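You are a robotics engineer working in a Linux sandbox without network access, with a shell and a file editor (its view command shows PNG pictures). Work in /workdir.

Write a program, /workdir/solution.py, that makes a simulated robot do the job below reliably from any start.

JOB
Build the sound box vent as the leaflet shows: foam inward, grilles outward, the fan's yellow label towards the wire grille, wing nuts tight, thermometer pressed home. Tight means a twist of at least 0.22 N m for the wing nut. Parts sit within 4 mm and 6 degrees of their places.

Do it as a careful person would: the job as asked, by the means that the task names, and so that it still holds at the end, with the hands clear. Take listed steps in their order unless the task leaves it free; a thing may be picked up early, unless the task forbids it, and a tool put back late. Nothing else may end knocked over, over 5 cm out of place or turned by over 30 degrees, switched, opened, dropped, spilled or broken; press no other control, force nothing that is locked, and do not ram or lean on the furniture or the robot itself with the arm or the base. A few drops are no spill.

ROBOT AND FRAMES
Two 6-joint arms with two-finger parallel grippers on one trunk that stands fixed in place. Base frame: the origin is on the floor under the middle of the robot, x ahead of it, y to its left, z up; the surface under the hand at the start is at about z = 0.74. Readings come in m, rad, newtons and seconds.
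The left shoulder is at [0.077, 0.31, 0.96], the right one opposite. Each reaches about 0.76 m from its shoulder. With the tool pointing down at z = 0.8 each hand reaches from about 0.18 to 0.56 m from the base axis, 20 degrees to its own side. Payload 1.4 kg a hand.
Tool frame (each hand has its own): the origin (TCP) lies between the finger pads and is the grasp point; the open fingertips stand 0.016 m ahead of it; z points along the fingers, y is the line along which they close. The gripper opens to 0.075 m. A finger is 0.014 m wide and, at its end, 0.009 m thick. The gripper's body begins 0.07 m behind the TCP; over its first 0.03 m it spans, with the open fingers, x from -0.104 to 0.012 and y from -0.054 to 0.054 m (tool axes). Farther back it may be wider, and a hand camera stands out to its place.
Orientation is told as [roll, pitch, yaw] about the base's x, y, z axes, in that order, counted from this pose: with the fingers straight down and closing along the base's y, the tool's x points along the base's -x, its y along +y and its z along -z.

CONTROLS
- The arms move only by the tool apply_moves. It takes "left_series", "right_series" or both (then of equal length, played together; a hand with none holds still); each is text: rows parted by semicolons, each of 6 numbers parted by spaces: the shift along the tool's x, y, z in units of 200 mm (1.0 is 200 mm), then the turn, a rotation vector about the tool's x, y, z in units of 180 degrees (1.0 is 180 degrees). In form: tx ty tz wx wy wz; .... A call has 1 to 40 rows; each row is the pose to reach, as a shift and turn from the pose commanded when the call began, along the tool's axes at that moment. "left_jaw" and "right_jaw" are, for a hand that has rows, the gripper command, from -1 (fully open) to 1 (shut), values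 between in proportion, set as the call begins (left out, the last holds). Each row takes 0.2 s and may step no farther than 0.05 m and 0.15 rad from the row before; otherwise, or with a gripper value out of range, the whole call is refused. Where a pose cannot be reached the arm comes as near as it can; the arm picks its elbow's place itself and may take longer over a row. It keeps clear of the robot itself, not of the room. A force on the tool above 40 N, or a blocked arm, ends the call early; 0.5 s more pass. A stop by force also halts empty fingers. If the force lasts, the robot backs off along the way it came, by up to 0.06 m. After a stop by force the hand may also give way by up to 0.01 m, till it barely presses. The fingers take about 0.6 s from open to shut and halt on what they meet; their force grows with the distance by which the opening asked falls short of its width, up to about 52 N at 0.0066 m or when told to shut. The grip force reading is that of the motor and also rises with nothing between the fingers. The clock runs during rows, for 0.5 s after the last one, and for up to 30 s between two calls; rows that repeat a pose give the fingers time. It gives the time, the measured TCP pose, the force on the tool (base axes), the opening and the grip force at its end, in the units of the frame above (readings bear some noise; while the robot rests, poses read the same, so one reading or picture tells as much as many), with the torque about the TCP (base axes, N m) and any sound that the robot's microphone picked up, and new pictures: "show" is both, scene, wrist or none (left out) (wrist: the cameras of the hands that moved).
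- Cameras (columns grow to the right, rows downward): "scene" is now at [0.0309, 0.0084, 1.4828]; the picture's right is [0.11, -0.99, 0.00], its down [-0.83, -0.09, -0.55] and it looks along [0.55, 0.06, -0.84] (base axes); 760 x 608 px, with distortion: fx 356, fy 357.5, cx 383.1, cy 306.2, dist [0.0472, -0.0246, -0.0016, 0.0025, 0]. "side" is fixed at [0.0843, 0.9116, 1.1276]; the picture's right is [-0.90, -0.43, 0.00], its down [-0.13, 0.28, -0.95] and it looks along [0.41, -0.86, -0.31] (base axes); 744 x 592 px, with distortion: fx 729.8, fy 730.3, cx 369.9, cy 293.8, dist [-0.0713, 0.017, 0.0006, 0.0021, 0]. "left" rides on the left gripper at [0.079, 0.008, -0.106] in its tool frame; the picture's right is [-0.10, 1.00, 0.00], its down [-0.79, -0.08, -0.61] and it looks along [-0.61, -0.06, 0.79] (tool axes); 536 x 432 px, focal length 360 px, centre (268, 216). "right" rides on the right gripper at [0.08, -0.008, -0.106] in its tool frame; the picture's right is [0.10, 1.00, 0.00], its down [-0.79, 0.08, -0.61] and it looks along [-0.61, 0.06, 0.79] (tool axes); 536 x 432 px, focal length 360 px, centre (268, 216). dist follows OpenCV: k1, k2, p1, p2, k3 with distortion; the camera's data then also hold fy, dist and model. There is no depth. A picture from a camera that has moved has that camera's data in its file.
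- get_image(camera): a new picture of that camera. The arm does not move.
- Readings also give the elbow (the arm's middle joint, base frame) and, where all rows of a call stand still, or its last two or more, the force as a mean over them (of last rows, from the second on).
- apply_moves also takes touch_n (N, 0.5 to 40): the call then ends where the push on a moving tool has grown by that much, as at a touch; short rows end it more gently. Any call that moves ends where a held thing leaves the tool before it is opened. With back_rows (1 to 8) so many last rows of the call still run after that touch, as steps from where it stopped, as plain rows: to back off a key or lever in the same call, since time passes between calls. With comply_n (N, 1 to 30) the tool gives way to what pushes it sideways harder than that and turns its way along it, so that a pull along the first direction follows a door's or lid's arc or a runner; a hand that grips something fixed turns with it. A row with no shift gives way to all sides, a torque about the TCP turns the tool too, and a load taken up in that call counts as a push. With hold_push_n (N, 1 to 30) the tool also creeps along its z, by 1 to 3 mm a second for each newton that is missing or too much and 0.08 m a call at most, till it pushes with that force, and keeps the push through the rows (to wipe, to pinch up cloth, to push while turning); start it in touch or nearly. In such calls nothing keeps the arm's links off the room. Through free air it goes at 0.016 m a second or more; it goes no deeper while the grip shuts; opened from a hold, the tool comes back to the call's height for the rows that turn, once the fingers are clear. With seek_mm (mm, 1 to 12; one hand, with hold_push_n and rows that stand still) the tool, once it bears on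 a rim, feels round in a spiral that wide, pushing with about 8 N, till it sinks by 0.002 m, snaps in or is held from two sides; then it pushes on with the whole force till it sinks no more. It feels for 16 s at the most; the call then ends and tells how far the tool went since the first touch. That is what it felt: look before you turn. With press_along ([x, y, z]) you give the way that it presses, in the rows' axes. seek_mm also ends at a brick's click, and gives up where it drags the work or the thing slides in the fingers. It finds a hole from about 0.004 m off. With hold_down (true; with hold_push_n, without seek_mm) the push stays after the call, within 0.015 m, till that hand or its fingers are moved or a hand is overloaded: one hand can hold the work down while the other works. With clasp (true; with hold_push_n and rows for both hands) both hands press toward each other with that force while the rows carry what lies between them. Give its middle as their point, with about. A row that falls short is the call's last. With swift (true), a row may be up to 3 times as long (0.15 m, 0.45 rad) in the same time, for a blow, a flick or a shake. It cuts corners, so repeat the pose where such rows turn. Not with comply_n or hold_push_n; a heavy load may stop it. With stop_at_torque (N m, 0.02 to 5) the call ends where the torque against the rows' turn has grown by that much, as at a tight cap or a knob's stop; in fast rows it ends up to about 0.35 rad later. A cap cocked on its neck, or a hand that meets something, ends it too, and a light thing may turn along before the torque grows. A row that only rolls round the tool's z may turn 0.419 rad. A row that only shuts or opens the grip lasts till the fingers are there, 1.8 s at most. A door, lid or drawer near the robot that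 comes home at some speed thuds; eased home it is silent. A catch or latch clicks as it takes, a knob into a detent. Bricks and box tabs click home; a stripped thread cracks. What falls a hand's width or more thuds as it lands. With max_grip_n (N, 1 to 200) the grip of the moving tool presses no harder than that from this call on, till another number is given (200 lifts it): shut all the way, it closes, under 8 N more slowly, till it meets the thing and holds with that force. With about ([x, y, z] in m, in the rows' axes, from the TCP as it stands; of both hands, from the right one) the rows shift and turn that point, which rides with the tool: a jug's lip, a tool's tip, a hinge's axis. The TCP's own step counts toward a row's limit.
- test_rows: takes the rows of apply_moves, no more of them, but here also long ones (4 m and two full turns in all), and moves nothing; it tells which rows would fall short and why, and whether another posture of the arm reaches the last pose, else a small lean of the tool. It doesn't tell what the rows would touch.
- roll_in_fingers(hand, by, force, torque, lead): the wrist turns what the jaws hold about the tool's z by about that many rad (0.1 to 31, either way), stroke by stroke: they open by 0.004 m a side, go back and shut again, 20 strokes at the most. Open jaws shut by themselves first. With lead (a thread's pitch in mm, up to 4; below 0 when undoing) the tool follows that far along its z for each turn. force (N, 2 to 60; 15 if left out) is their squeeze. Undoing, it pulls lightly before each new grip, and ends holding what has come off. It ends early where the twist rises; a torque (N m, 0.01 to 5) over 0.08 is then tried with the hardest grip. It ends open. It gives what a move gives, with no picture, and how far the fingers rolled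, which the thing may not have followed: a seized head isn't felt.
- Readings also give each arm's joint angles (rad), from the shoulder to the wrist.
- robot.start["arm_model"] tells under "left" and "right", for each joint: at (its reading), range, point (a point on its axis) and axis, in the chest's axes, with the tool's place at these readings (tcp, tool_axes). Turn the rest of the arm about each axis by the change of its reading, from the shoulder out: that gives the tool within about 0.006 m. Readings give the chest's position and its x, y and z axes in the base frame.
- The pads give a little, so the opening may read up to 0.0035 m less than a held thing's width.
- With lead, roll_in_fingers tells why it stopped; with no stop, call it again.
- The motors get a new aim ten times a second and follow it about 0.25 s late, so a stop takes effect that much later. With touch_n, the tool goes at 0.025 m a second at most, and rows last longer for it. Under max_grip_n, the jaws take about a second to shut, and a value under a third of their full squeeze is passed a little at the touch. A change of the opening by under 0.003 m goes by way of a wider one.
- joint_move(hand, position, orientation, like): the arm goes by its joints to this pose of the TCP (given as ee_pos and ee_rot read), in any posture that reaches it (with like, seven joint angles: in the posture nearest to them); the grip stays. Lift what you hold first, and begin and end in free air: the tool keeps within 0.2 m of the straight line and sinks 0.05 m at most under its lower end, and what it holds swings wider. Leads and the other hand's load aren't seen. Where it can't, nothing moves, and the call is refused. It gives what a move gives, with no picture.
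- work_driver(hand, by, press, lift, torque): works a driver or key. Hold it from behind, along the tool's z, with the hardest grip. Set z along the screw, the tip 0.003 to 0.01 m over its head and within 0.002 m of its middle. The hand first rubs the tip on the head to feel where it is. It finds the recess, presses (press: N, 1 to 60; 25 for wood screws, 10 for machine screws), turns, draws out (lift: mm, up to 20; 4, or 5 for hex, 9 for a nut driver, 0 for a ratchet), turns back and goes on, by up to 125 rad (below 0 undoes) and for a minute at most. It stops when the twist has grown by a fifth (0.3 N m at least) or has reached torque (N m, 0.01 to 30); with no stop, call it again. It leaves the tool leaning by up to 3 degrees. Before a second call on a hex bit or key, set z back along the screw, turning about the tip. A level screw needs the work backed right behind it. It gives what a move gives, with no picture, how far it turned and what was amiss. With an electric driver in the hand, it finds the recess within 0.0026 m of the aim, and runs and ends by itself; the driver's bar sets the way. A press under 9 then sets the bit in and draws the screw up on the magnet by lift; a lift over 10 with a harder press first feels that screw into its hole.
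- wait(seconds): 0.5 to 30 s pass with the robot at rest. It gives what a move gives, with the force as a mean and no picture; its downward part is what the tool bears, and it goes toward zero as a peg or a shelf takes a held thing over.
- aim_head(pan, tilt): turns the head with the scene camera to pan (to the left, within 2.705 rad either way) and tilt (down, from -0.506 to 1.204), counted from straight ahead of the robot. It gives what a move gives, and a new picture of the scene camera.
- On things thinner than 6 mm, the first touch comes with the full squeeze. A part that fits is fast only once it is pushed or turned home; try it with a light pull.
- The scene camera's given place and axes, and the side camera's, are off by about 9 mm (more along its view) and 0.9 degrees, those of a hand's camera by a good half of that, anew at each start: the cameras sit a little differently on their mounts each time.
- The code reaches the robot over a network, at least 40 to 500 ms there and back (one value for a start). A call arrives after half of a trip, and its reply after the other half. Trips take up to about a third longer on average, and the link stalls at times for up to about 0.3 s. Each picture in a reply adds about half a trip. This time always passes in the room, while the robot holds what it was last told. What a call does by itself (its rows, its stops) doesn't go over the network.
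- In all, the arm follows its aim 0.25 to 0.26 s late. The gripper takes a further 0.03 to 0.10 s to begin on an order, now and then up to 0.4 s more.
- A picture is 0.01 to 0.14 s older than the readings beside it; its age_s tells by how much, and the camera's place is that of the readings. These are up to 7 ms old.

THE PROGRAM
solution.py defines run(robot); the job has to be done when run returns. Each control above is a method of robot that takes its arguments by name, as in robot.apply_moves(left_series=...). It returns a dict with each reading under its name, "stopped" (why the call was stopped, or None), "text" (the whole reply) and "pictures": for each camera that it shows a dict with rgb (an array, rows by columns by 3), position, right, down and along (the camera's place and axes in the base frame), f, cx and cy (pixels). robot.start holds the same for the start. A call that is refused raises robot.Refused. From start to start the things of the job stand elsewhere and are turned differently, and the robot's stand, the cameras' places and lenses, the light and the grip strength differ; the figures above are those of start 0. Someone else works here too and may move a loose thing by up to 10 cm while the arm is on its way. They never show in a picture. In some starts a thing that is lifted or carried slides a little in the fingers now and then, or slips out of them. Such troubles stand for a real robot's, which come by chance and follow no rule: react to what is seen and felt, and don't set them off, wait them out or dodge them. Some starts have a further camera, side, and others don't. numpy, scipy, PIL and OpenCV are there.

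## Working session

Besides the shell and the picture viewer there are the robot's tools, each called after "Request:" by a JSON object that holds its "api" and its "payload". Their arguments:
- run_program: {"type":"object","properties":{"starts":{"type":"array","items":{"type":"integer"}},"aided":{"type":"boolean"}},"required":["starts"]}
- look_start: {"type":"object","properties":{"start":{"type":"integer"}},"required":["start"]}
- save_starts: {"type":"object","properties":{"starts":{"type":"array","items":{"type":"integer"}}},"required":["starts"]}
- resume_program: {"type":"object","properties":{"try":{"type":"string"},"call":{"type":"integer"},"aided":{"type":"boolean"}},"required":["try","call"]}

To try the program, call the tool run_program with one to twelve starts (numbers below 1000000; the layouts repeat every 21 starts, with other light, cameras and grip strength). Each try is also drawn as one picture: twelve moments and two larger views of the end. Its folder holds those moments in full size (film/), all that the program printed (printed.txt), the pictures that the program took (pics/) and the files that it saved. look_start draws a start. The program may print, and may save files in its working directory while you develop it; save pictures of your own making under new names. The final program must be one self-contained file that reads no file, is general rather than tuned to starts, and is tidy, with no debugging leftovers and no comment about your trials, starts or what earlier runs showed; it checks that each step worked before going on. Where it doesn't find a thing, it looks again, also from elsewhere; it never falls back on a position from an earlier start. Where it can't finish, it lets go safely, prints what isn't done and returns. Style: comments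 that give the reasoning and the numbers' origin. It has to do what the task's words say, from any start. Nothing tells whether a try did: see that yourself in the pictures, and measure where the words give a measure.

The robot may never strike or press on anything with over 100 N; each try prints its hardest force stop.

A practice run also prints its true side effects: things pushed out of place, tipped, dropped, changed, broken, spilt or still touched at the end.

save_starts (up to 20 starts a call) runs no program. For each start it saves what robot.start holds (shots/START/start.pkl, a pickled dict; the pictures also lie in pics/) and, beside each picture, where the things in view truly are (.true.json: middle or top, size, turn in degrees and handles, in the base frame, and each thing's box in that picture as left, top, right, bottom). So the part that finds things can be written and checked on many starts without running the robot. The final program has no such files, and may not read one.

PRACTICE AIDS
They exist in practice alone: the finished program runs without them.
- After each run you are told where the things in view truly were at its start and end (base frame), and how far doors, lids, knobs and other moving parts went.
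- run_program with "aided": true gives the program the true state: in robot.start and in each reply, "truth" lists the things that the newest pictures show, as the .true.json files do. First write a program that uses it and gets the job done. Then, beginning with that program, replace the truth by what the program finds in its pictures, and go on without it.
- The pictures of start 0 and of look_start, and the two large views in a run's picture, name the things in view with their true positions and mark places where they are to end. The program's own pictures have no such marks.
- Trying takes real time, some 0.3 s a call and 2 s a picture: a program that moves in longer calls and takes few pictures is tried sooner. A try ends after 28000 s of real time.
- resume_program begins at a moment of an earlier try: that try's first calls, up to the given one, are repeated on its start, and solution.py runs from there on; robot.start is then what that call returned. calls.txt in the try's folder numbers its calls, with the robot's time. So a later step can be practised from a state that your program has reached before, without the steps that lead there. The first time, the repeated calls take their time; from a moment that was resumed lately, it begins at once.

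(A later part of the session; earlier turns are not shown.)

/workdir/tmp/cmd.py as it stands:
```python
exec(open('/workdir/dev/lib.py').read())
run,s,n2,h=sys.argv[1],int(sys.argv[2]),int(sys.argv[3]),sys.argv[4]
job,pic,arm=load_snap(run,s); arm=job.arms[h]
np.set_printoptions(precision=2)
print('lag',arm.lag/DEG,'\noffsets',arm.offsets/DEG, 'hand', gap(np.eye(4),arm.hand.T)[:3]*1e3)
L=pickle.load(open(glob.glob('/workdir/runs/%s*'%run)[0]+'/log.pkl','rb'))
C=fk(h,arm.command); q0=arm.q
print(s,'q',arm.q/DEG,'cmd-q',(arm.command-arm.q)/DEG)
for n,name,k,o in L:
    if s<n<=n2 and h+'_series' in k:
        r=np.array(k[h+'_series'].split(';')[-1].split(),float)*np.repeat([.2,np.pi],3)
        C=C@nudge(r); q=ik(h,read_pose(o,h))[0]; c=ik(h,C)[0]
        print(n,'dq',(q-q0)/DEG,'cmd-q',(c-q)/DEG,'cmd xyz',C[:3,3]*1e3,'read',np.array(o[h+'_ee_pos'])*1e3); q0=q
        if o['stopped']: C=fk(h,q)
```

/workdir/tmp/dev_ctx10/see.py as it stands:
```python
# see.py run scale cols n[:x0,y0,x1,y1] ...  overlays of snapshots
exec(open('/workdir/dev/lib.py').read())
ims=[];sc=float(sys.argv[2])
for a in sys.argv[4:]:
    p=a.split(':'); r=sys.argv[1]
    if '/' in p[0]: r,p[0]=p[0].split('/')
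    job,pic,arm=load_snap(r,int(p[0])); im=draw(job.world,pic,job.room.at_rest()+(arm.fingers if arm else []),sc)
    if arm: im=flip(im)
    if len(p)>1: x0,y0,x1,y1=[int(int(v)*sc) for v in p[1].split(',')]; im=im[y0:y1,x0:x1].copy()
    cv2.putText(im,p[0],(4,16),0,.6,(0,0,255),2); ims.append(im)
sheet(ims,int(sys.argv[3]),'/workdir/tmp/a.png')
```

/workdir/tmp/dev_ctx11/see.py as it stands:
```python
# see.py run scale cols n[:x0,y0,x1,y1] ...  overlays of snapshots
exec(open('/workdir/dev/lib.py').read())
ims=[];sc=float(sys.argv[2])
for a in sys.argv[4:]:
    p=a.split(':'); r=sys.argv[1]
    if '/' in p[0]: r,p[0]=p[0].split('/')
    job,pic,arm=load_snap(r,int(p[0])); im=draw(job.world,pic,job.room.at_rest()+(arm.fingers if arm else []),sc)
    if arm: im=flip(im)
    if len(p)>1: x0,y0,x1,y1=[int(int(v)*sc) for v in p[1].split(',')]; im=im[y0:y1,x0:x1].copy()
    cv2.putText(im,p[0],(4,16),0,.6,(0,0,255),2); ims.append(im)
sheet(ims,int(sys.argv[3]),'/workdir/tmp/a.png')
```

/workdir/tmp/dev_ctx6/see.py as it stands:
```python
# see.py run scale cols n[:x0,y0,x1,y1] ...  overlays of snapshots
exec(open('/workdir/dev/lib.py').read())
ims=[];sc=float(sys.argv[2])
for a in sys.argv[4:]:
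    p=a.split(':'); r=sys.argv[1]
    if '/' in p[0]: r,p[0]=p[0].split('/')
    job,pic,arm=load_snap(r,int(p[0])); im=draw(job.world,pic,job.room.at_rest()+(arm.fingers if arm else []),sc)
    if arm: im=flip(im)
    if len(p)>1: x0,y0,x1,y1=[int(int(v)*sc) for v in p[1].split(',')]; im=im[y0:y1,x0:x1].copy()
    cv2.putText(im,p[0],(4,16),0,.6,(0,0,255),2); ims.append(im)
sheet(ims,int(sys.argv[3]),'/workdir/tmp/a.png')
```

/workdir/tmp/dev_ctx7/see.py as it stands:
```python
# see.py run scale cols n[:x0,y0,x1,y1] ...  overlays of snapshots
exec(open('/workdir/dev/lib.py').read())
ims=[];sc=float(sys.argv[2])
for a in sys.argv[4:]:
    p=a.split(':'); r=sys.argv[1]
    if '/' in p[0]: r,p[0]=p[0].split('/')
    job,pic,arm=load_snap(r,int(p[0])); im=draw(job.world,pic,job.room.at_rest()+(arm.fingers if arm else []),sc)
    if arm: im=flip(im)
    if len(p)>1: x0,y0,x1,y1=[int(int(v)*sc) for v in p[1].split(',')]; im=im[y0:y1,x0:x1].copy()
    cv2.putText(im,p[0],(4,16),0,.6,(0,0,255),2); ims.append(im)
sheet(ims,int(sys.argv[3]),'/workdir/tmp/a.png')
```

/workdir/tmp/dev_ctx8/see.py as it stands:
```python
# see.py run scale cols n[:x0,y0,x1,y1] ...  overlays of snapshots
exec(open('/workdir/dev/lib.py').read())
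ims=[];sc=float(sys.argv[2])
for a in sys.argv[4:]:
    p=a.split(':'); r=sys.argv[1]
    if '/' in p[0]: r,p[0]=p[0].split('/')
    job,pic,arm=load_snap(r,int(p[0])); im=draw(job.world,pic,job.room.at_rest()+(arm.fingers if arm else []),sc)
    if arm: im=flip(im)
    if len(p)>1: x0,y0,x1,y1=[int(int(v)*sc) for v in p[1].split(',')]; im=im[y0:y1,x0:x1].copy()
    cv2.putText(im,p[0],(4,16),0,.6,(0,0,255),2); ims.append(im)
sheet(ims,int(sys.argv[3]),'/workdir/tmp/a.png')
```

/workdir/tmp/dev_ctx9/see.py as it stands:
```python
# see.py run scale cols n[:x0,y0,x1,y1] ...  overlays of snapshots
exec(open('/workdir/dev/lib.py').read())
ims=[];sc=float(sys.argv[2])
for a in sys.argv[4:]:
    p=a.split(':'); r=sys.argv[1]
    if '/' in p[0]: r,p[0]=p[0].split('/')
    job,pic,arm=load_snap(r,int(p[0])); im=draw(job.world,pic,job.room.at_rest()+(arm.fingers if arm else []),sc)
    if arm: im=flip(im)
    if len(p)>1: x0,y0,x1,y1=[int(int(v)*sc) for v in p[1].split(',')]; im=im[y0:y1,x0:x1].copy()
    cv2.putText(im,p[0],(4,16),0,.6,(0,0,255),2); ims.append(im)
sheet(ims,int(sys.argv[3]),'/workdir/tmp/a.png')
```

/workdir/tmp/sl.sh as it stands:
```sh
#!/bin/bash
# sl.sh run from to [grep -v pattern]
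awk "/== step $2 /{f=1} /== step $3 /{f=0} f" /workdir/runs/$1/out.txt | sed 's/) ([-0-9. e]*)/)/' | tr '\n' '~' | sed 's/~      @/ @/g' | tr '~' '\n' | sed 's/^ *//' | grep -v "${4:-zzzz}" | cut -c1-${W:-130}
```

```bash
cd /workdir; for s in 239 234; do echo "#### $s"; grep "^== \|TROUBLE\|FAILED\|tight\|pushed\|!!\|Error" runs/033_start$s/out.txt | grep -v "torque grew" | cut -c1-150 | sed 's/ cpu [0-9.]*//' ; done
```

```text
#### 239
== step 0  call 0 t 0
== step 1  call 4 t 6.10
== step 2  call 13 t 64.50
== step 3 (baffle 2) call 28 t 100.70
== step 4 (baffle 1) call 51 t 159.20
== step 5 (baffle 0) call 78 t 220.40
== step 6 (fan 0) call 118 t 308.30
== step 7 (filter 0) call 141 t 364.10
  TROUBLE the filter does not show in the fingers 162
== step 8 (louvre 0) call 210 t 509.30
  TROUBLE the louvre does not sit right 234
== step 9 (grille 0) call 259 t 617.10
== step 10 (0) call 281 t 672.50
   !! 295 stopped stopped in row 7 (left hand): the held thing left the tool; the commanded pose is now the measured one
  TROUBLE stopped in row 7 (left hand): the held thing left the tool; the commanded pose is now the measured one 295
== step 11 (1) call 343 t 805.80
== step 12  call 405 t 952.90
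== step 13 (0) call 452 t 1070.50
== step 14 (1) call 495 t 1161.80
== step 15 (2) call 519 t 1209.00
== step 16 (3) call 543 t 1255.50
== step 17 (0) call 583 t 1340.80
== step 18 (1) call 627 t 1466.20
  TROUBLE the nut does not show in the fingers 638
  TROUBLE the nut does not show in the fingers 641
  TROUBLE the nut does not show in the fingers 646
  TROUBLE the nut does not show in the fingers 649
  TROUBLE the nut does not show in the fingers 654
  TROUBLE the nut does not show in the fingers 657
  TROUBLE the nut does not show in the fingers 662
FAILED 18 ^^^^^^^^^^^^^^^^^^^^^^^^^^^^^^^^^^^^^^^^^^^^^^^^^^^^^^^^^^^^^^^^^^^^^^^^^^^^^^^^^^^
== step 19 (2) call 671 t 1621.80
== step 20 (3) call 713 t 1739.40
  TROUBLE the fingers have lost the nut 765
  TROUBLE the fingers did not get the nut 777
  TROUBLE out of reach 781
  TROUBLE out of reach 784
  TROUBLE out of reach 784
  TROUBLE the nut is not where it was 806
  TROUBLE the nut is not where it was 815
  TROUBLE the nut is not where it was 822
FAILED 20 ^^^^^^^^^
    if s.t > s.cap: raise RuntimeError('step takes too long')
RuntimeError: step takes too long
== step 21 (3) call 839 t 2170.20
FAILED 21 Traceback (most recent call last):
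  File "solution.py", line 2449, in tighten
    self.wind(self.winders[k], self.winders[k].tighten)
IndexError: list index out of range
== end call 839 t 2170.20
#### 234
== step 0  call 0 t 0
== step 1  call 4 t 7.20
== step 2  call 13 t 68.20
== step 3 (baffle 2) call 13 t 68.20
== step 4 (baffle 1) call 34 t 119.80
== step 5 (baffle 0) call 56 t 174.60
== step 6 (fan 0) call 81 t 229.30
== step 7 (filter 0) call 105 t 289.20
== step 8 (louvre 0) call 127 t 337.80
  TROUBLE the louvre does not go home 175
  TROUBLE the louvre does not go home 222
== step 9 (grille 0) call 263 t 648.10
== step 10 (0) call 285 t 692.90
== step 11 (1) call 323 t 780.40
== step 12  call 370 t 882.50
== step 13 (0) call 417 t 998.60
  TROUBLE the buffer does not go home 486
== step 14 (1) call 505 t 1185.20
== step 15 (2) call 529 t 1245.90
== step 16 (3) call 552 t 1302.80
== step 17 (0) call 600 t 1403.70
  TROUBLE the nut does not go home 662
== step 18 (1) call 695 t 1654.90
== step 19 (2) call 737 t 1784.30
== step 20 (3) call 807 t 1977.00
  TROUBLE no way to bring the nut 807
  TROUBLE the nut cannot be reached 829
  TROUBLE the nut cannot be reached 834
  TROUBLE the nut cannot be reached 837
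  TROUBLE the nut cannot be reached 842
  TROUBLE the nut cannot be reached 845
  TROUBLE the nut cannot be reached 860
FAILED 20 Traceback (most recent call last):
== step 21 (3) call 862 t 2208.30
FAILED 21 Traceback (most recent call last):
  File "solution.py", line 2449, in tighten
    self.wind(self.winders[k], self.winders[k].tighten)
IndexError: list index out of range
== step 22 (2) call 862 t 2208.30
   tight 12 83.93 0.43
== step 23 (1) call 894 t 2295.30
  TROUBLE the fingers have lost the nut 904
   !! 921 stopped stopped in row 8 (left hand): the held thing left the tool; the commanded pose is now the measured one
  TROUBLE stopped in row 8 (left hand): the held thing left the tool; the commanded pose is now the measured one 921
   tight 12 123.65 0.47
== step 24 (0) call 971 t 2461.40
  TROUBLE the fingers did not get the nut 978
   tight 12 33.23 0.55
== step 25 (3) call 1025 t 2580.40
FAILED 25 Traceback (most recent call last):
  File "solution.py", line 2449, in tighten
    self.wind(self.winders[k], self.winders[k].tighten)
IndexError: list index out of range
== end call 1027 t 2591.00
```

View /workdir/runs/033_start239/film.png

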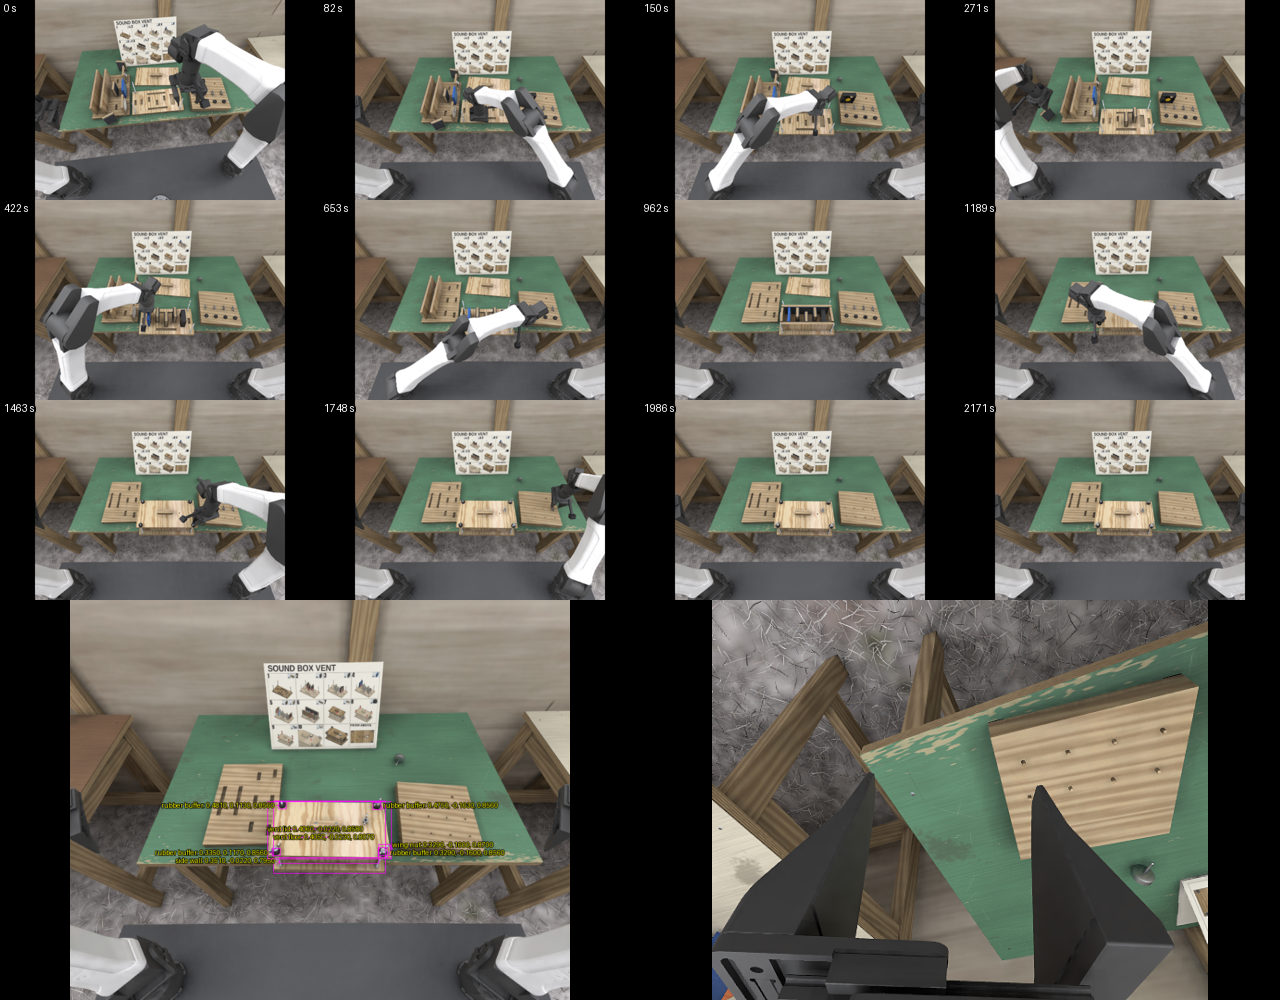

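```bash
cd /workdir; W=165 tmp/sl.sh 033_start239 17 19 "twist\|@" | head -60
```

```text
== step 17 (0) call 583 cpu 231.20 t 1340.80
plan nut ((right [2.0 0.0 18.6] [0.0 0.0 -1.0] floor326,-162,110)) 3.33 2 0
loosened after 0.47 0.47
confirm nut 1 0.64 1134.73 0.92 [0.2 -0.3 0.0] [-0.0 -0.0 0.0]
width 0.0135 0.014 grip off [-0.3 0.8 -0.1] [-0.0 -0.1 -0.2]
confirm nut 1 0.74 1539.14 0.96 [0.7 -0.0 0.6] [-0.0 -0.6 -0.0]
aim [-1.4 -2.1 -2.3] [-0.3 -0.1 0.1]
aim [-2.5 -1.5 -2.3] [-0.5 0.1 -0.0]
aim [-0.6 -1.4 -1.9] [-0.1 -0.0 0.3]
down 7.10 [0.3 1.0 7.1] [-0.1 0.1 0.3] [-1.4 0.5 6.0]
down 0.20 [-0.9 0.4 0.2] [-0.4 -1.0 -0.0] [-1.9 -0.6 3.0]
wings 2.28 (0.70 1362.32 1235.28) [-0.2 -0.3 1.2] [0.0 0.2 23.5]
== step 18 (1) call 627 cpu 237.20 t 1466.20
plan nut ((right [-0.1 0.0 19.6] [0.1 0.0 -1.0] floor472,-162,110)) 3.43 2 0
confirm nut 1 0.62 1151.29 0.90 [0.2 -0.1 0.1] [-0.0 -0.0 -0.0]
width 0.0132 0.014 grip off [6.7 2.5 1.0] [0.0 1.4 -0.4]
confirm nut 1 0.18 1425.79 0.84 [0.5 0.0 0.3] [0.0 0.5 -0.0]
confirm nut 4 0.21 1428.53 0.85 [0.5 -0.2 0.6] [-0.0 0.8 -0.5]
TROUBLE the nut does not show in the fingers 638
plan nut ((right [-6.6 0.0 17.7] [0.1 0.0 -1.0] floor472,-163,110)) 2.45 2 0
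confirm nut 1 0.15 1429.71 0.80 [0.3 0.1 0.2] [0.1 -1.1 0.0]
confirm nut 4 0.22 1437.45 0.77 [0.4 0.4 0.4] [0.3 -3.7 0.3]
TROUBLE the nut does not show in the fingers 641
find rack False 3.60 (0.83 29364.43 12384.35) 241 [555.9 266.5 749.5] [0.0 -0.0 1.0] 1.37
find tray False 3.11 (0.68 28864.55 12225.04) 12913 [490.3 -356.8 758.6] [0.0 -0.0 1.0] -5.31
find floor False 2.90 (0.75 66398.15 38050.23) 10849 [399.0 -24.3 806.2] [0.0 -0.0 1.0] -89.93
plan nut ((right [-6.6 0.0 17.7] [0.1 -0.0 -1.0] floor472,-163,110)) 2.45 2 0
confirm nut 1 0.13 1422.27 0.80 [0.4 0.0 0.3] [0.0 -0.8 0.0]
confirm nut 4 0.20 1405.04 0.82 [0.7 -0.3 0.4] [0.0 0.3 -0.2]
TROUBLE the nut does not show in the fingers 646
plan nut ((right [-6.6 -0.0 17.7] [0.1 0.0 -1.0] floor472,-163,110)) 2.45 2 0
confirm nut 1 0.16 1420.09 0.81 [0.4 0.0 0.2] [0.0 -0.2 0.0]
confirm nut 4 0.17 1413.84 0.81 [1.1 0.0 -0.2] [0.2 -1.6 0.1]
TROUBLE the nut does not show in the fingers 649
find rack False 3.63 (0.84 29595.59 12453.34) 241 [556.2 266.6 749.1] [0.0 0.0 1.0] 1.34
find tray False 3.12 (0.68 28889.79 12232.13) 12913 [490.2 -356.8 758.7] [0.0 -0.0 1.0] -5.27
find floor False 2.99 (0.76 71565.81 38802.63) 10849 [398.9 -24.2 806.2] [-0.0 -0.0 1.0] -89.95
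plan nut ((right [-6.6 0.0 17.7] [0.1 -0.0 -1.0] floor472,-163,110)) 2.45 2 0
confirm nut 1 0.16 1416.83 0.82 [0.5 0.0 0.1] [0.0 -0.4 0.0]
confirm nut 4 0.20 1407.92 0.80 [1.0 0.1 0.1] [0.2 -5.2 0.5]
TROUBLE the nut does not show in the fingers 654
plan nut ((right [-6.6 -0.0 17.7] [0.1 0.0 -1.0] floor472,-163,110)) 2.45 2 0
confirm nut 1 0.14 1420.03 0.82 [0.3 0.0 0.1] [0.0 -1.0 0.1]
confirm nut 4 0.19 1433.30 0.79 [0.5 0.2 0.4] [0.2 -5.5 0.5]
TROUBLE the nut does not show in the fingers 657
find rack False 3.60 (0.83 29560.59 12462.78) 241 [556.1 266.5 749.3] [-0.0 0.0 1.0] 1.32
find tray False 3.11 (0.68 28785.18 12197.42) 12913 [490.3 -356.8 758.6] [0.0 -0.0 1.0] -5.24
find floor False 3.01 (0.76 71153.85 38037.46) 10849 [399.0 -24.2 806.2] [-0.0 -0.0 1.0] -89.94
plan nut ((right [-6.6 0.0 17.7] [0.1 -0.0 -1.0] floor472,-163,110)) 2.45 2 0
confirm nut 1 0.19 1428.38 0.82 [-0.1 0.1 0.3] [0.1 -0.8 -0.0]
confirm nut 4 0.22 1464.72 0.82 [-0.5 0.3 1.2] [0.4 -3.8 0.2]
TROUBLE the nut does not show in the fingers 662
FAILED 18 ^^^^^^^^^^^^^^^^^^^^^^^^^^^^^^^^^^^^^^^^^^^^^^^^^^^^^^^^^^^^^^^^^^^^^^^^^^^^^^^^^^^
File "solution.py", line 2026, in bring
(finish or self.put)(arm, seat)
```

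```bash
cd /workdir; export OMP_NUM_THREADS=1 OPENBLAS_NUM_THREADS=1; ls runs/033_start239/snap_6[2-4]* | tr '\n' ' '; python dev/see.py 033_start239 1.3 2 631 638 641 646
```

```text
runs/033_start239/snap_627.pkl runs/033_start239/snap_629.pkl runs/033_start239/snap_638.pkl runs/033_start239/snap_641.pkl runs/033_start239/snap_646.pkl runs/033_start239/snap_649.pkl Traceback (most recent call last):
  File "/workdir/dev/see.py", line 7, in <module>
    job,pic,arm=load_snap(r,int(p[0])); im=draw(job.world,pic,job.room.at_rest()+(arm.fingers if arm else []),sc)
                ~~~~~~~~~^^^^^^^^^^^^^
  File "<string>", line 67, in load_snap
FileNotFoundError: [Errno 2] No such file or directory: '/workdir/runs/033_start239/snap_631.pkl'
```

```bash
cd /workdir; export OMP_NUM_THREADS=1 OPENBLAS_NUM_THREADS=1; cat tmp/sl.sh; python dev/see.py 033_start239 3 3 629:180,130,380,290 638:180,130,380,290 646:180,130,380,290; python tmp/cmd.py 033_start239 629 637 right; W=165 tmp/sl.sh 033_start239 20 21 "twist\|@\|find \(rack\|tray\|floor\)" | head -50
```

```text
#!/bin/bash
# sl.sh run from to [grep -v pattern]
awk "/== step $2 /{f=1} /== step $3 /{f=0} f" /workdir/runs/$1/out.txt | sed 's/) ([-0-9. e]*)/)/' | tr '\n' '~' | sed 's/~      @/ @/g' | tr '~' '\n' | sed 's/^ *//' | grep -v "${4:-zzzz}" | cut -c1-${W:-130}
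lag [[-0.16 -1.88 -0.94 -0.53 -0.37 -0.96]
 [ 0.91  0.11  0.77  1.2   0.59  0.23]] 
offsets [ 0.07  0.25 -0.02  3.06 -0.3   2.28] hand [-0.59  2.4  -1.31]
629 q [-5.19 40.29 83.23 45.59 -0.2  -2.55] cmd-q [-0.19  0.05  1.62 -1.37 -0.04  0.22]
630 dq [-0.39  0.5   1.43 -2.04  0.16  0.27] cmd-q [-0.33  0.1   1.66 -1.31  0.61  0.35] cmd xyz [ 483.06 -340.71  814.91] read [ 487.7 -340.2  822.4]
631 dq [ 0.02  0.08  0.04 -0.4  -0.02 -0.02] cmd-q [-0.41  0.03  1.85 -1.14  0.62  0.41] cmd xyz [ 482.6  -341.13  813.96] read [ 489.  -340.2  821.7]
632 dq [-0.16  1.75  2.01 -3.35 -0.05  0.27] cmd-q [-0.32  0.01  1.67 -1.26  0.69  0.2 ] cmd xyz [ 481.43 -341.52  794.59] read [ 486.5 -341.5  801.2]
633 dq [-0.05 -0.06  0.53 -0.98  0.05 -0.22] cmd-q [-0.27  0.22  1.45 -0.75  0.7  -0.87] cmd xyz [ 481.22 -340.33  792.35] read [ 487.6 -341.7  799.6]
634 dq [ 0.45  0.27  0.38  1.25 -0.02  0.11] cmd-q [0.51 0.01 1.07 0.26 0.75 0.25] cmd xyz [ 472.13 -331.3   792.11] read [ 479.5 -337.7  796.2]
635 dq [-0.01  0.09 -0.05  0.13  0.1   0.23] cmd-q [ 0.52 -0.08  1.12  0.13  0.64  0.02] cmd xyz [ 472.13 -331.3   792.11] read [ 479.  -337.6  795.8]
636 dq [ 0.03 -0.51 -2.3   3.32  0.09  0.08] cmd-q [ 0.49 -2.92  0.08  0.46  0.56 -0.06] cmd xyz [ 485.56 -332.44  828.92] read [ 480.4 -337.3  808.6]
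637 dq [ 24.91  -5.49 -12.27  24.25   6.68  89.73] cmd-q [ 0.55 -0.22  0.65 -0.73  0.79  0.35] cmd xyz [ 478.88 -169.28  898.49] read [ 480.4 -175.7  900. ]
== step 20 (3) call 713 cpu 303.04 t 1739.40
plan nut ((right [-2.3 0.0 20.3] [0.3 0.0 -1.0] floor330,112,129)) 4.35 2 0
confirm nut 1 0.48 1257.44 0.87 [-0.3 0.5 0.0] [-0.0 -0.0 -0.1]
confirm nut 4 0.48 1259.31 0.87 [-0.7 0.6 0.2] [0.0 -0.5 -0.4]
width 0.0134 0.014 grip off [-0.5 1.5 -0.4] [-0.1 0.0 -0.3]
confirm nut 1 0.59 1485.34 0.84 [0.6 -0.0 0.3] [0.0 -1.0 -0.1]
aim [0.0 -1.8 -0.3] [-0.0 -0.1 0.3]
aim [0.7 0.1 1.2] [0.3 0.0 -0.1]
down 8.42 [0.5 -0.4 8.4] [-0.4 -0.1 -0.2] [2.7 1.5 8.4]
down 7.71 [-2.2 -2.9 7.7] [-1.3 -0.8 0.1] [-2.9 -4.4 2.8]
confirm nut 1 0.61 1482.56 0.86 [0.1 -0.0 0.1] [0.0 0.4 -0.0]
aim [-0.8 -0.7 -2.3] [-0.3 -0.0 0.1]
aim [0.3 0.6 0.3] [-0.1 -0.2 -0.2]
down 9.84 [2.6 -0.5 9.8] [-0.6 -0.3 0.3] [3.0 4.1 3.0]
down 7.69 [-3.6 -2.1 7.7] [-1.2 -0.2 0.1] [-2.3 -3.9 3.7]
aim [0.3 -0.5 0.0] [-0.1 0.0 -0.0]
down 9.78 [-1.4 -1.0 9.8] [-0.5 -0.1 -0.1] [3.2 4.0 3.1]
down 1.18 [-0.8 -0.6 1.2] [-0.2 -0.8 0.1] [-4.2 -5.8 0.4]
down 0.86 [-0.6 -1.1 0.9] [-0.3 -1.0 0.1] [1.4 1.9 8.8]
TROUBLE the fingers have lost the nut 765
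loosened after 0.30 0.63
wings 2.41 (0.65 1763.85 1191.04) [-0.9 -0.0 0.2] [-0.2 -0.2 1.8]
loosened after 0.35 0.70
confirm nut 1 0.65 1068.18 0.84 [0.4 -0.0 0.1] [-0.1 -0.2 -0.5]
width 0.0198 0.014 grip off [-0.9 1.1 5.0] [-0.3 0.1 -0.1]
TROUBLE the fingers did not get the nut 777
loosened after 0.39 0.52
wings 2.15 (0.59 1392.51 970.95) [-0.7 1.1 1.2] [-0.4 -1.0 0.1]
TROUBLE out of reach 781
wings 2.67 (0.71 1616.38 1005.74) [-0.3 0.8 2.0] [0.1 -0.5 0.1]
TROUBLE out of reach 784
TROUBLE out of reach 784
find nut False 0.75 (0.23 340.41 308.56) 3565 [354.9 208.2 748.8] [0.0 0.0 1.0] 107.91
loosened after 0.46 0.46
find nut False 0.10 (0.14 543.85 930.10) 3907 [360.9 194.7 748.2] [0.0 -0.0 1.0] -84.79
find nut False 1.39 (0.52 81.32 76.59) 66132 [476.2 127.2 859.1] [0.0 0.0 1.0] -177.43
find nut False -0.51 (0.22 420.53 506.91) 4627 [475.2 125.3 860.7] [0.1 -0.2 1.0] 143.92
find nut False 0.71 (0.23 325.27 321.52) 3276 [360.8 204.0 744.2] [0.2 0.3 0.9] -35.50
loosened after 0.35 0.42
find nut False 0.02557 (0.12 689.22 1245.55) 4069 [356.4 194.3 751.8] [0.1 0.3 1.0] -82.80
find nut False 0.90 (0.21 111.44 69.05) 64332 [773.4 -294.1 748.5] [0.0 -0.0 1.0] -111.05
find nut False 1.37 (0.13 1749.57 760.57) 26569 [782.7 -286.5 756.1] [0.0 -0.1 1.0] 58.54
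loosened after 0 0
find nut False 1.29 (0.09479 2506.89 1087.58) 28369 [779.4 -286.1 757.4] [-0.0 0.0 1.0] 61.99
plan rake nut right 15 8.63 [779.4 -286.1 757.4] [-24.9 21.6] [0.8 -0.3 -0.5] 16.42
loosened after 0 0
confirm nut 1 0.06306 2806.43 0.66 [-1.9 1.4 -0.1] [-1.1 0.0 0.4]
confirm nut 4 0.06317 2808.18 0.67 [-4.2 3.1 -0.1] [-0.5 -0.1 1.5]
TROUBLE the nut is not where it was 806
loosened after 0 0
```

View /workdir/tmp/a.png

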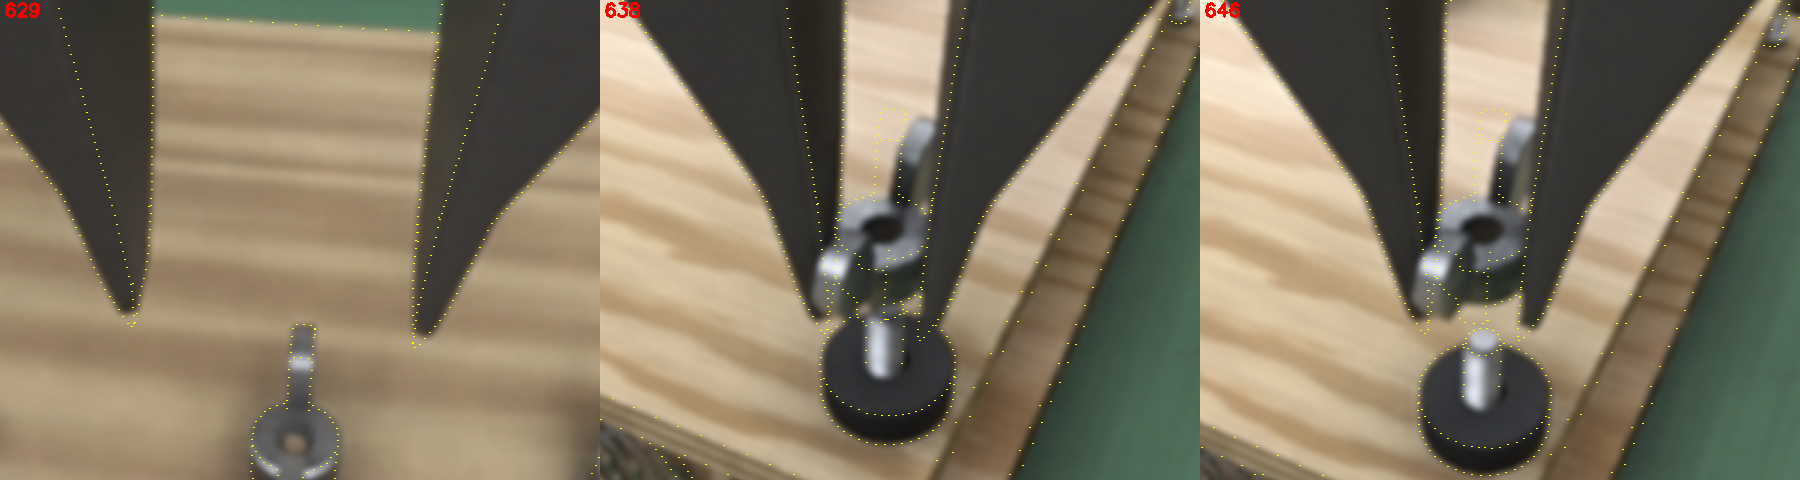

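```bash
cd /workdir; W=125 tmp/sl.sh 033_start239 17 18 "@" | grep "twist\|!!" | cut -c1-125 | head -36; echo; W=125 tmp/sl.sh 033_start239 20 21 "@" | grep "twist\|!!" | tail -22
```

```text
twist 0 180.00 176.73 1389.50 [-3.2 3.8 -0.7] 0.72 0 [2.1 -0.5 0.2] [9.0 -14.0 5.0] 13.50
twist 0 0 3.61 1392.80 [-0.5 3.7 -0.1] 0.10 0 [2.3 1.3 -0.1] [-3.0 0.0 -3.0] 55.70
twist 1 180.00 176.91 1396.80 [-2.9 3.7 -0.3] 0.22 0 [1.5 -0.1 -0.4] [5.0 -11.0 2.0] 13.80
twist 1 0 3.61 1400.00 [-0.4 4.9 -0.2] 0.05348 0 [2.3 0.4 0.1] [-1.0 1.0 0.0] 55.60
twist 2 180.00 176.73 1404.00 [-3.1 3.7 -0.5] 0.42 0 [0.5 0.5 0.6] [4.0 -12.0 6.0] 13.30
twist 2 0 3.61 1407.70 [-0.7 3.0 0.1] -0.24 0 [2.7 1.1 -1.4] [-7.0 4.0 -4.0] 56.20
twist 3 180.00 178.36 1411.60 [-2.9 3.4 0.7] -0.67 0 [1.8 -1.2 -0.1] [8.0 -13.0 6.0] 13.40
twist 3 0 3.61 1415.00 [-0.2 3.8 -0.3] 0.30 0 [1.7 0.9 -0.5] [-3.0 -2.0 5.0] 55.40
twist 4 180.00 176.98 1418.90 [-2.7 3.5 -0.5] 0.33 0 [1.8 0.2 -0.3] [1.0 -12.0 2.0] 13.50
twist 4 0 3.73 1422.10 [-0.8 3.8 -0.1] -0.11 0 [2.7 1.2 -0.1] [-5.0 2.0 0.0] 56.50
twist 5 180.00 178.23 1426.20 [-3.3 3.9 -0.5] 0.41 0 [2.5 -0.7 0.8] [8.0 -15.0 8.0] 13.30
twist 5 0 3.72 1429.50 [-0.3 3.9 -0.4] 0.31 0 [2.6 1.0 0.3] [-6.0 0.0 0.0] 56.40
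twist 6 180.00 176.85 1433.50 [-2.6 3.4 0.1] -0.38 0 [1.5 -0.1 -0.4] [2.0 -9.0 4.0] 13.40
twist 6 0 3.73 1436.80 [-0.9 3.3 -0.2] -0.14 0 [2.0 1.2 0.9] [-3.0 2.0 -3.0] 55.80
twist 7 180.00 176.75 1440.60 [-2.1 3.4 -0.5] 0.31 0 [1.5 -0.3 -0.2] [2.0 -9.0 2.0] 12.60
twist 7 0 3.61 1443.80 [-0.3 4.0 0.1] -0.29 0 [1.5 0.4 -0.3] [-3.0 -2.0 0.0] 56.10
twist 8 180.00 176.68 1447.70 [-2.9 3.7 -0.1] 0.11 0 [1.7 -0.1 0.1] [3.0 -17.0 5.0] 12.40
twist 8 0 3.50 1450.90 [-0.7 3.5 -0.1] 0.07427 0 [2.8 1.3 0.7] [-5.0 -3.0 -1.0] 56.10
twist 9 180.00 176.84 1454.90 [-3.5 3.9 -0.4] 0.31 0 [1.2 -0.5 0.5] [0.0 -16.0 5.0] 12.70
twist 9 0 1.49 1458.30 [-0.8 1.6 -0.1] 0.0931 0 [2.2 0.8 0.9] [-4.0 1.0 0.0] 55.90
twist 10 180.00 178.12 1462.40 [-3.3 3.7 -0.4] 0.32 0 [2.4 -0.7 1.1] [-1.0 -20.0 8.0] 12.30

twist 0 180.00 178.69 1814.20 [2.6 13.0 -0.0] -0.82 0 [-6.5 -11.4 -0.3] [20.0 -15.0 5.0] 13.40
twist 0 0 2.21 1817.50 [0.2 0.8 1.1] -1.13 0 [-3.6 -4.0 -1.1] [2.0 -6.0 -3.0] 56.60
twist 1 180.00 176.02 1821.40 [6.2 9.8 -0.7] -0.43 0 [-4.9 -8.5 3.2] [1.0 -1.0 -3.0] 12.60
twist 1 0 2.10 1824.70 [-0.1 -0.5 0.8] 0.02096 0 [-2.3 -2.1 0.2] [-1.0 -1.0 -5.0] 56.10
twist 2 180.00 176.27 1828.70 [7.7 9.0 -1.4] -0.16 0 [-3.8 -4.9 -0.5] [-13.0 3.0 7.0] 12.60
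twist 2 0 4.22 1831.80 [-0.1 -1.4 1.0] -0.12 0 [-3.0 -4.1 -1.3] [-1.0 -4.0 -1.0] 56.30
twist 3 180.00 177.33 1835.70 [9.0 9.6 -1.8] -0.03093 0 [-6.7 -10.6 0.2] [14.0 -16.0 0.0] 12.60
twist 3 0 4.29 1839.00 [-0.3 -1.7 1.2] -0.24 0 [-3.5 -3.4 -1.0] [-2.0 -6.0 0.0] 56.60
twist 4 180.00 177.45 1842.90 [10.2 8.4 -2.9] 0.84 0 [-7.1 -7.9 0.0] [15.0 -14.0 3.0] 12.40
twist 4 0 4.06 1846.10 [0.0 -1.5 0.7] 0.38 0 [-3.0 -4.2 -1.1] [-1.0 -5.0 -2.0] 55.50
twist 5 180.00 177.28 1850.10 [11.1 10.5 -4.2] 1.51 0 [-5.4 -7.7 0.2] [25.0 -29.0 -2.0] 12.50
twist 5 0 4.21 1853.30 [0.7 -0.5 1.5] -0.87 0 [-3.7 -4.6 -0.7] [3.0 -5.0 -2.0] 55.50
twist 6 180.00 175.85 1857.20 [13.5 8.1 -4.0] 1.22 0 [-5.3 -6.2 -0.4] [14.0 -27.0 8.0] 12.50
twist 6 0 4.12 1860.40 [-0.4 -1.6 1.1] 0.45 0 [-2.2 -2.2 -0.1] [2.0 -3.0 2.0] 56.20
twist 7 180.00 176.16 1864.40 [12.5 10.9 -3.2] 0.47 0 [-3.8 -1.9 -0.2] [-12.0 3.0 2.0] 12.40
twist 7 0 4.03 1867.70 [-0.5 -2.6 0.9] 0.31 0 [-3.6 -2.9 -1.0] [-2.0 -2.0 0.0] 56.10
twist 8 180.00 177.64 1871.60 [13.6 9.3 -3.6] 0.28 0 [-3.4 -1.9 -0.4] [-9.0 3.0 7.0] 12.50
twist 8 0 2.23 1875.00 [0.4 0.4 0.5] 0.27 0 [-3.8 -4.0 -1.2] [4.0 -7.0 -1.0] 56.40
twist 9 180.00 176.95 1878.90 [21.1 6.4 -6.5] 0.78 0 [-4.9 -1.7 0.6] [-26.0 2.0 5.0] 2.90
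```

```bash
cd /workdir; W=140 tmp/sl.sh 033_start234 17 21 "twist\|@\|find \(rack\|tray\|floor\)\|!!\|loosened" | head -130
```

```text
== step 17 (0) call 600 cpu 216.62 t 1403.70
plan nut ((right [2.0 0.0 18.6] [0.0 0.0 -1.0] floor323,-50,152)) 3.28 2 0
confirm nut 1 0.50 1270.03 0.90 [0.2 -0.2 0.1] [-0.0 -0.0 0.0]
confirm nut 4 0.50 1281.60 0.89 [-0.1 -0.2 0.6] [-0.2 -0.1 0.2]
width 0.0134 0.014 grip off [-1.2 -0.0 -0.7] [-0.1 -0.5 -0.2]
confirm nut 1 0.53 1686.09 0.86 [1.1 -0.2 0.5] [0.0 0.3 -0.3]
confirm nut 4 0.69 1714.99 0.86 [1.2 -0.1 0.4] [-0.0 1.2 -1.9]
aim [-0.5 0.3 0.6] [0.1 0.1 -0.3]
down 8.60 [-0.3 0.0 8.6] [-0.1 0.2 -0.0] [-0.3 0.7 6.9]
down 8.61 [-0.8 -3.0 8.6] [-1.4 -0.2 0.7] [-2.3 -0.6 5.3]
confirm nut 1 0.63 1715.69 0.91 [0.0 0.1 -0.1] [0.2 -0.0 -0.3]
aim [-0.2 -0.7 -0.7] [-0.2 -0.3 0.0]
down 9.53 [0.3 -0.9 9.5] [-0.2 0.0 -0.0] [-1.5 0.4 4.9]
down 9.26 [-2.0 -1.2 9.3] [-0.7 0.8 0.5] [-1.7 -2.2 6.1]
aim [0.9 0.8 0.6] [0.2 0.1 -0.1]
aim [-0.3 0.8 0.0] [0.0 -0.2 0.1]
down 9.33 [0.1 -0.3 9.3] [0.1 0.3 0.1] [-1.2 1.3 10.0]
down 9.19 [0.6 -1.2 9.2] [-1.3 -0.1 0.6] [-2.4 -1.5 8.1]
confirm nut 1 0.60 1729.54 0.90 [-0.2 -0.0 0.2] [-0.1 0.3 -0.2]
aim [0.1 0.3 -0.8] [-0.2 -0.1 0.2]
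down 8.86 [-1.0 -0.7 8.9] [-0.2 0.2 -0.2] [0.6 2.7 10.1]
down 8.62 [0.0 -3.1 8.6] [-1.5 -0.1 0.8] [-2.2 -1.1 6.0]
aim [-0.1 -0.9 0.1] [-0.0 -0.1 0.1]
aim [-0.2 -1.0 -0.3] [-0.1 0.0 0.0]
aim [0.1 1.0 -0.3] [0.1 0.2 -0.1]
down 9.05 [0.4 -1.8 9.0] [-0.4 0.0 0.2] [0.6 1.2 8.2]
down 9.10 [-0.0 -2.5 9.1] [-1.5 -0.1 0.2] [-0.4 -1.2 5.4]
confirm nut 1 0.61 1735.51 0.90 [-0.0 -0.0 0.1] [0.0 0.0 -0.2]
aim [0.3 0.4 0.2] [-0.2 0.2 -0.0]
down 8.66 [1.0 -0.9 8.7] [-0.1 0.1 -0.1] [-0.8 1.7 8.8]
down 8.78 [1.6 -2.3 8.8] [-0.9 0.2 1.1] [-1.8 -1.0 5.3]
aim [-0.3 0.2 -0.7] [0.0 0.0 0.0]
down 8.93 [0.3 -1.1 8.9] [-0.2 0.0 0.1] [-0.9 0.8 7.7]
down 8.96 [-0.0 -2.0 9.0] [-1.3 -0.1 0.1] [-1.8 -2.0 5.6]
TROUBLE the nut does not go home 662
plan nut ((right [1.8 0.1 18.7] [0.0 0.0 -1.0] floor323,-50,132)) 2.37 2 0
confirm nut 1 0.74 1739.61 0.89 [0.1 -0.0 0.0] [-0.1 -0.1 -0.2]
aim [0.5 0.6 0.3] [-0.0 0.1 0.0]
down 9.04 [-0.2 -1.7 9.0] [-0.3 0.1 -0.1] [-0.5 1.7 9.4]
down 1.75 [-1.2 -2.4 1.8] [-1.3 -0.0 0.7] [-2.8 -2.5 2.2]
down 1.59 [-1.1 -2.8 1.6] [-1.5 -0.0 0.7] [-0.7 -0.1 7.3]
wings 1.76 (0.63 1028.55 1444.92) [-1.2 -0.2 3.1] [0.5 0.1 28.3]
== step 18 (1) call 695 cpu 229.59 t 1654.90
plan nut ((left [-8.2 0.0 19.0] [0.4 0.0 -0.9] floor311,225,-88)) 5.21 2 0
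confirm nut 1 0.82 1057.97 0.90 [0.3 -0.1 0.0] [0.0 -0.0 -0.1]
width 0.0132 0.014 grip off [0.8 0.7 -1.0] [-0.2 0.1 0.0]
confirm nut 1 0.72 1464.89 0.96 [-0.1 -0.0 0.4] [-0.0 -1.0 -0.0]
aim [-0.4 0.5 -2.4] [-0.4 -0.1 -0.1]
down 1.32 [-0.5 1.2 1.3] [0.1 -0.1 -0.1] [0.7 -0.4 0.4]
down 0.18 [-0.0 1.3 0.2] [0.1 -0.2 0.1] [-2.3 1.6 6.4]
wings 2.02 (0.56 1454.17 1111.56) [-0.2 1.0 3.0] [0.3 0.2 24.9]
== step 19 (2) call 737 cpu 234.98 t 1784.30
plan nut ((right [2.0 0.0 18.6] [0.0 0.0 -1.0] table345,25,160) (left [-2.0 0.0 18.6] [0.0 0.0 -1.0] floor456,237,-107)) 8.70 4 0
confirm nut 1 0.57 1223.59 0.91 [-0.2 -0.2 0.1] [-0.1 -0.0 0.1]
width 0.0134 0.014 grip off [1.0 -1.4 0.6] [0.2 0.3 0.1]
confirm nut 1 0.59 1668.49 0.81 [1.2 -0.2 0.5] [0.0 0.4 -0.1]
down 0.17 [-0.3 -1.6 0.2] [-0.4 0.1 0.2] [0.3 1.0 5.2]
confirm nut 1 0.58 1285.06 0.90 [1.1 1.5 0.0] [-0.0 0.0 -0.3]
lies [0.1 0.1 0.0] [-0.0 0.0 -0.3]
plan nut ((left [0.1 0.0 19.6] [-0.1 0.0 -1.0] floor456,237,-107)) 3.38 2 0
confirm nut 1 0.68 1229.42 0.92 [0.7 0.2 0.1] [-0.0 0.0 0.4]
width 0.0134 0.014 grip off [0.6 -0.4 0.4] [0.0 0.2 -0.2]
confirm nut 1 0.69 1586.67 0.82 [-0.5 -0.1 0.2] [-0.0 0.8 -0.0]
aim [0.3 0.4 -0.6] [-0.0 -0.2 0.0]
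down 8.42 [0.3 0.0 8.4] [0.2 -0.1 -0.3] [2.0 0.7 9.0]
down 8.42 [-2.3 5.4 8.4] [1.1 -0.1 -0.1] [2.8 -0.1 8.2]
confirm nut 1 0.65 1590.21 0.86 [0.2 0.0 0.1] [0.1 0.1 -0.0]
aim [-0.5 0.7 -1.2] [0.0 0.2 -0.3]
down 8.83 [-1.0 -0.3 8.8] [0.1 -0.1 -0.1] [1.1 0.2 5.5]
down 8.84 [-2.9 4.4 8.8] [0.7 0.2 -0.2] [2.6 1.3 8.5]
aim [-0.3 0.1 -0.3] [-0.1 0.2 0.0]
down 1.89 [1.3 0.4 1.9] [-0.2 -0.0 -0.1] [0.6 -1.0 3.8]
down 1.79 [1.5 0.6 1.8] [-0.2 -0.0 -0.1] [0.5 0.3 6.4]
wings 2.25 (0.70 1435.76 1325.07) [0.6 -0.4 -0.2] [-0.7 -0.1 25.3]
== step 20 (3) call 807 cpu 248.41 t 1977.00
TROUBLE no way to bring the nut 807
find nut False 2.87 (0.69 1511.05 780.17) 3169 [388.3 -298.8 786.2] [-0.0 -0.0 1.0] 1.00
plan rake nut right 149 -1.95 [388.3 -298.8 786.2] [33.4 -94.1] [0.2 0.3 -0.9] 11.71
confirm nut 1 0.42 673.79 0.68 [0.9 0.5 0.0] [0.0 0.0 0.1]
confirm nut 4 0.39 629.52 0.69 [0.7 -0.2 0.1] [0.3 0.3 -3.6]
stroked [4.0 1.2 -1.1] [-2.7 1.6 1.4]
find nut False 2.71 (0.64 2723.57 1398.68) 3745 [396.6 -316.2 783.4] [0.4 -0.8 -0.5] 26.67
plan rake nut right 16 -1.14 [396.6 -316.2 783.4] [35.6 -75.8] [0.2 0.7 -0.7] 8.01
confirm nut 1 0.53 3108.51 0.92 [-1.3 0.0 -0.1] [-0.0 0.3 -0.1]
confirm nut 4 0.55 3128.59 0.91 [-1.7 0.4 0.0] [-0.0 0.4 0.1]
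stroked [1.6 -1.4 -0.9] [-1.9 1.9 0.8]
find nut False 2.65 (0.54 1954.73 852.99) 6337 [401.5 -346.7 746.8] [0.8 -0.6 0.0] 51.47
TROUBLE the nut cannot be reached 829
find nut False 2.53 (0.51 2808.80 1199.52) 4105 [399.1 -346.9 746.9] [0.7 -0.7 0.0] 47.73
TROUBLE the nut cannot be reached 834
find nut False 2.19 (0.40 2851.71 1219.94) 5041 [399.1 -347.0 746.9] [0.7 -0.7 0.0] 47.34
TROUBLE the nut cannot be reached 837
find nut False 2.12 (0.36 2997.20 1292.24) 6481 [400.9 -346.9 746.4] [0.7 -0.7 -0.0] 46.82
TROUBLE the nut cannot be reached 842
find nut False 2.43 (0.46 3002.53 1302.30) 4969 [400.2 -346.8 746.7] [0.7 -0.7 0.0] 45.85
TROUBLE the nut cannot be reached 845
find nut False 2.45 (0.46 2981.60 1276.95) 4465 [400.4 -347.0 747.1] [0.7 -0.7 -0.0] 48.31
plan rake nut right 1 0.16 [400.4 -347.0 747.1] [48.6 -13.2] [-0.3 0.1 -1.0] 9.22
confirm nut 1 0.63 659.43 0.97 [2.7 -0.1 -1.1] [0.0 -1.1 0.0]
stroked [6.0 -57.9 -18.2] [-6.7 -1.4 14.5]
find nut False 2.47 (0.47 3115.25 1347.92) 4177 [401.8 -346.7 746.7] [0.7 -0.7 -0.0] 46.74
TROUBLE the nut cannot be reached 860
FAILED 20 Traceback (most recent call last):
File "solution.py", line 2612, in run
try: step()




^^
File "solution.py", line 2440, in nut
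self.bring(self.room.things["nut"][k], self.studs("nut", NUT_START, -math.pi), self.start_nut)










^^^^^^^^^^^^^^^^^^^^^^^^^^^^^^^^^^^^^^^^^^^^^^^^^^^^^^^^^^^^^^^^^^^^^^^^^^^^^^^^^^^^
File "solution.py", line 2036, in bring
self.rake(thing)
```

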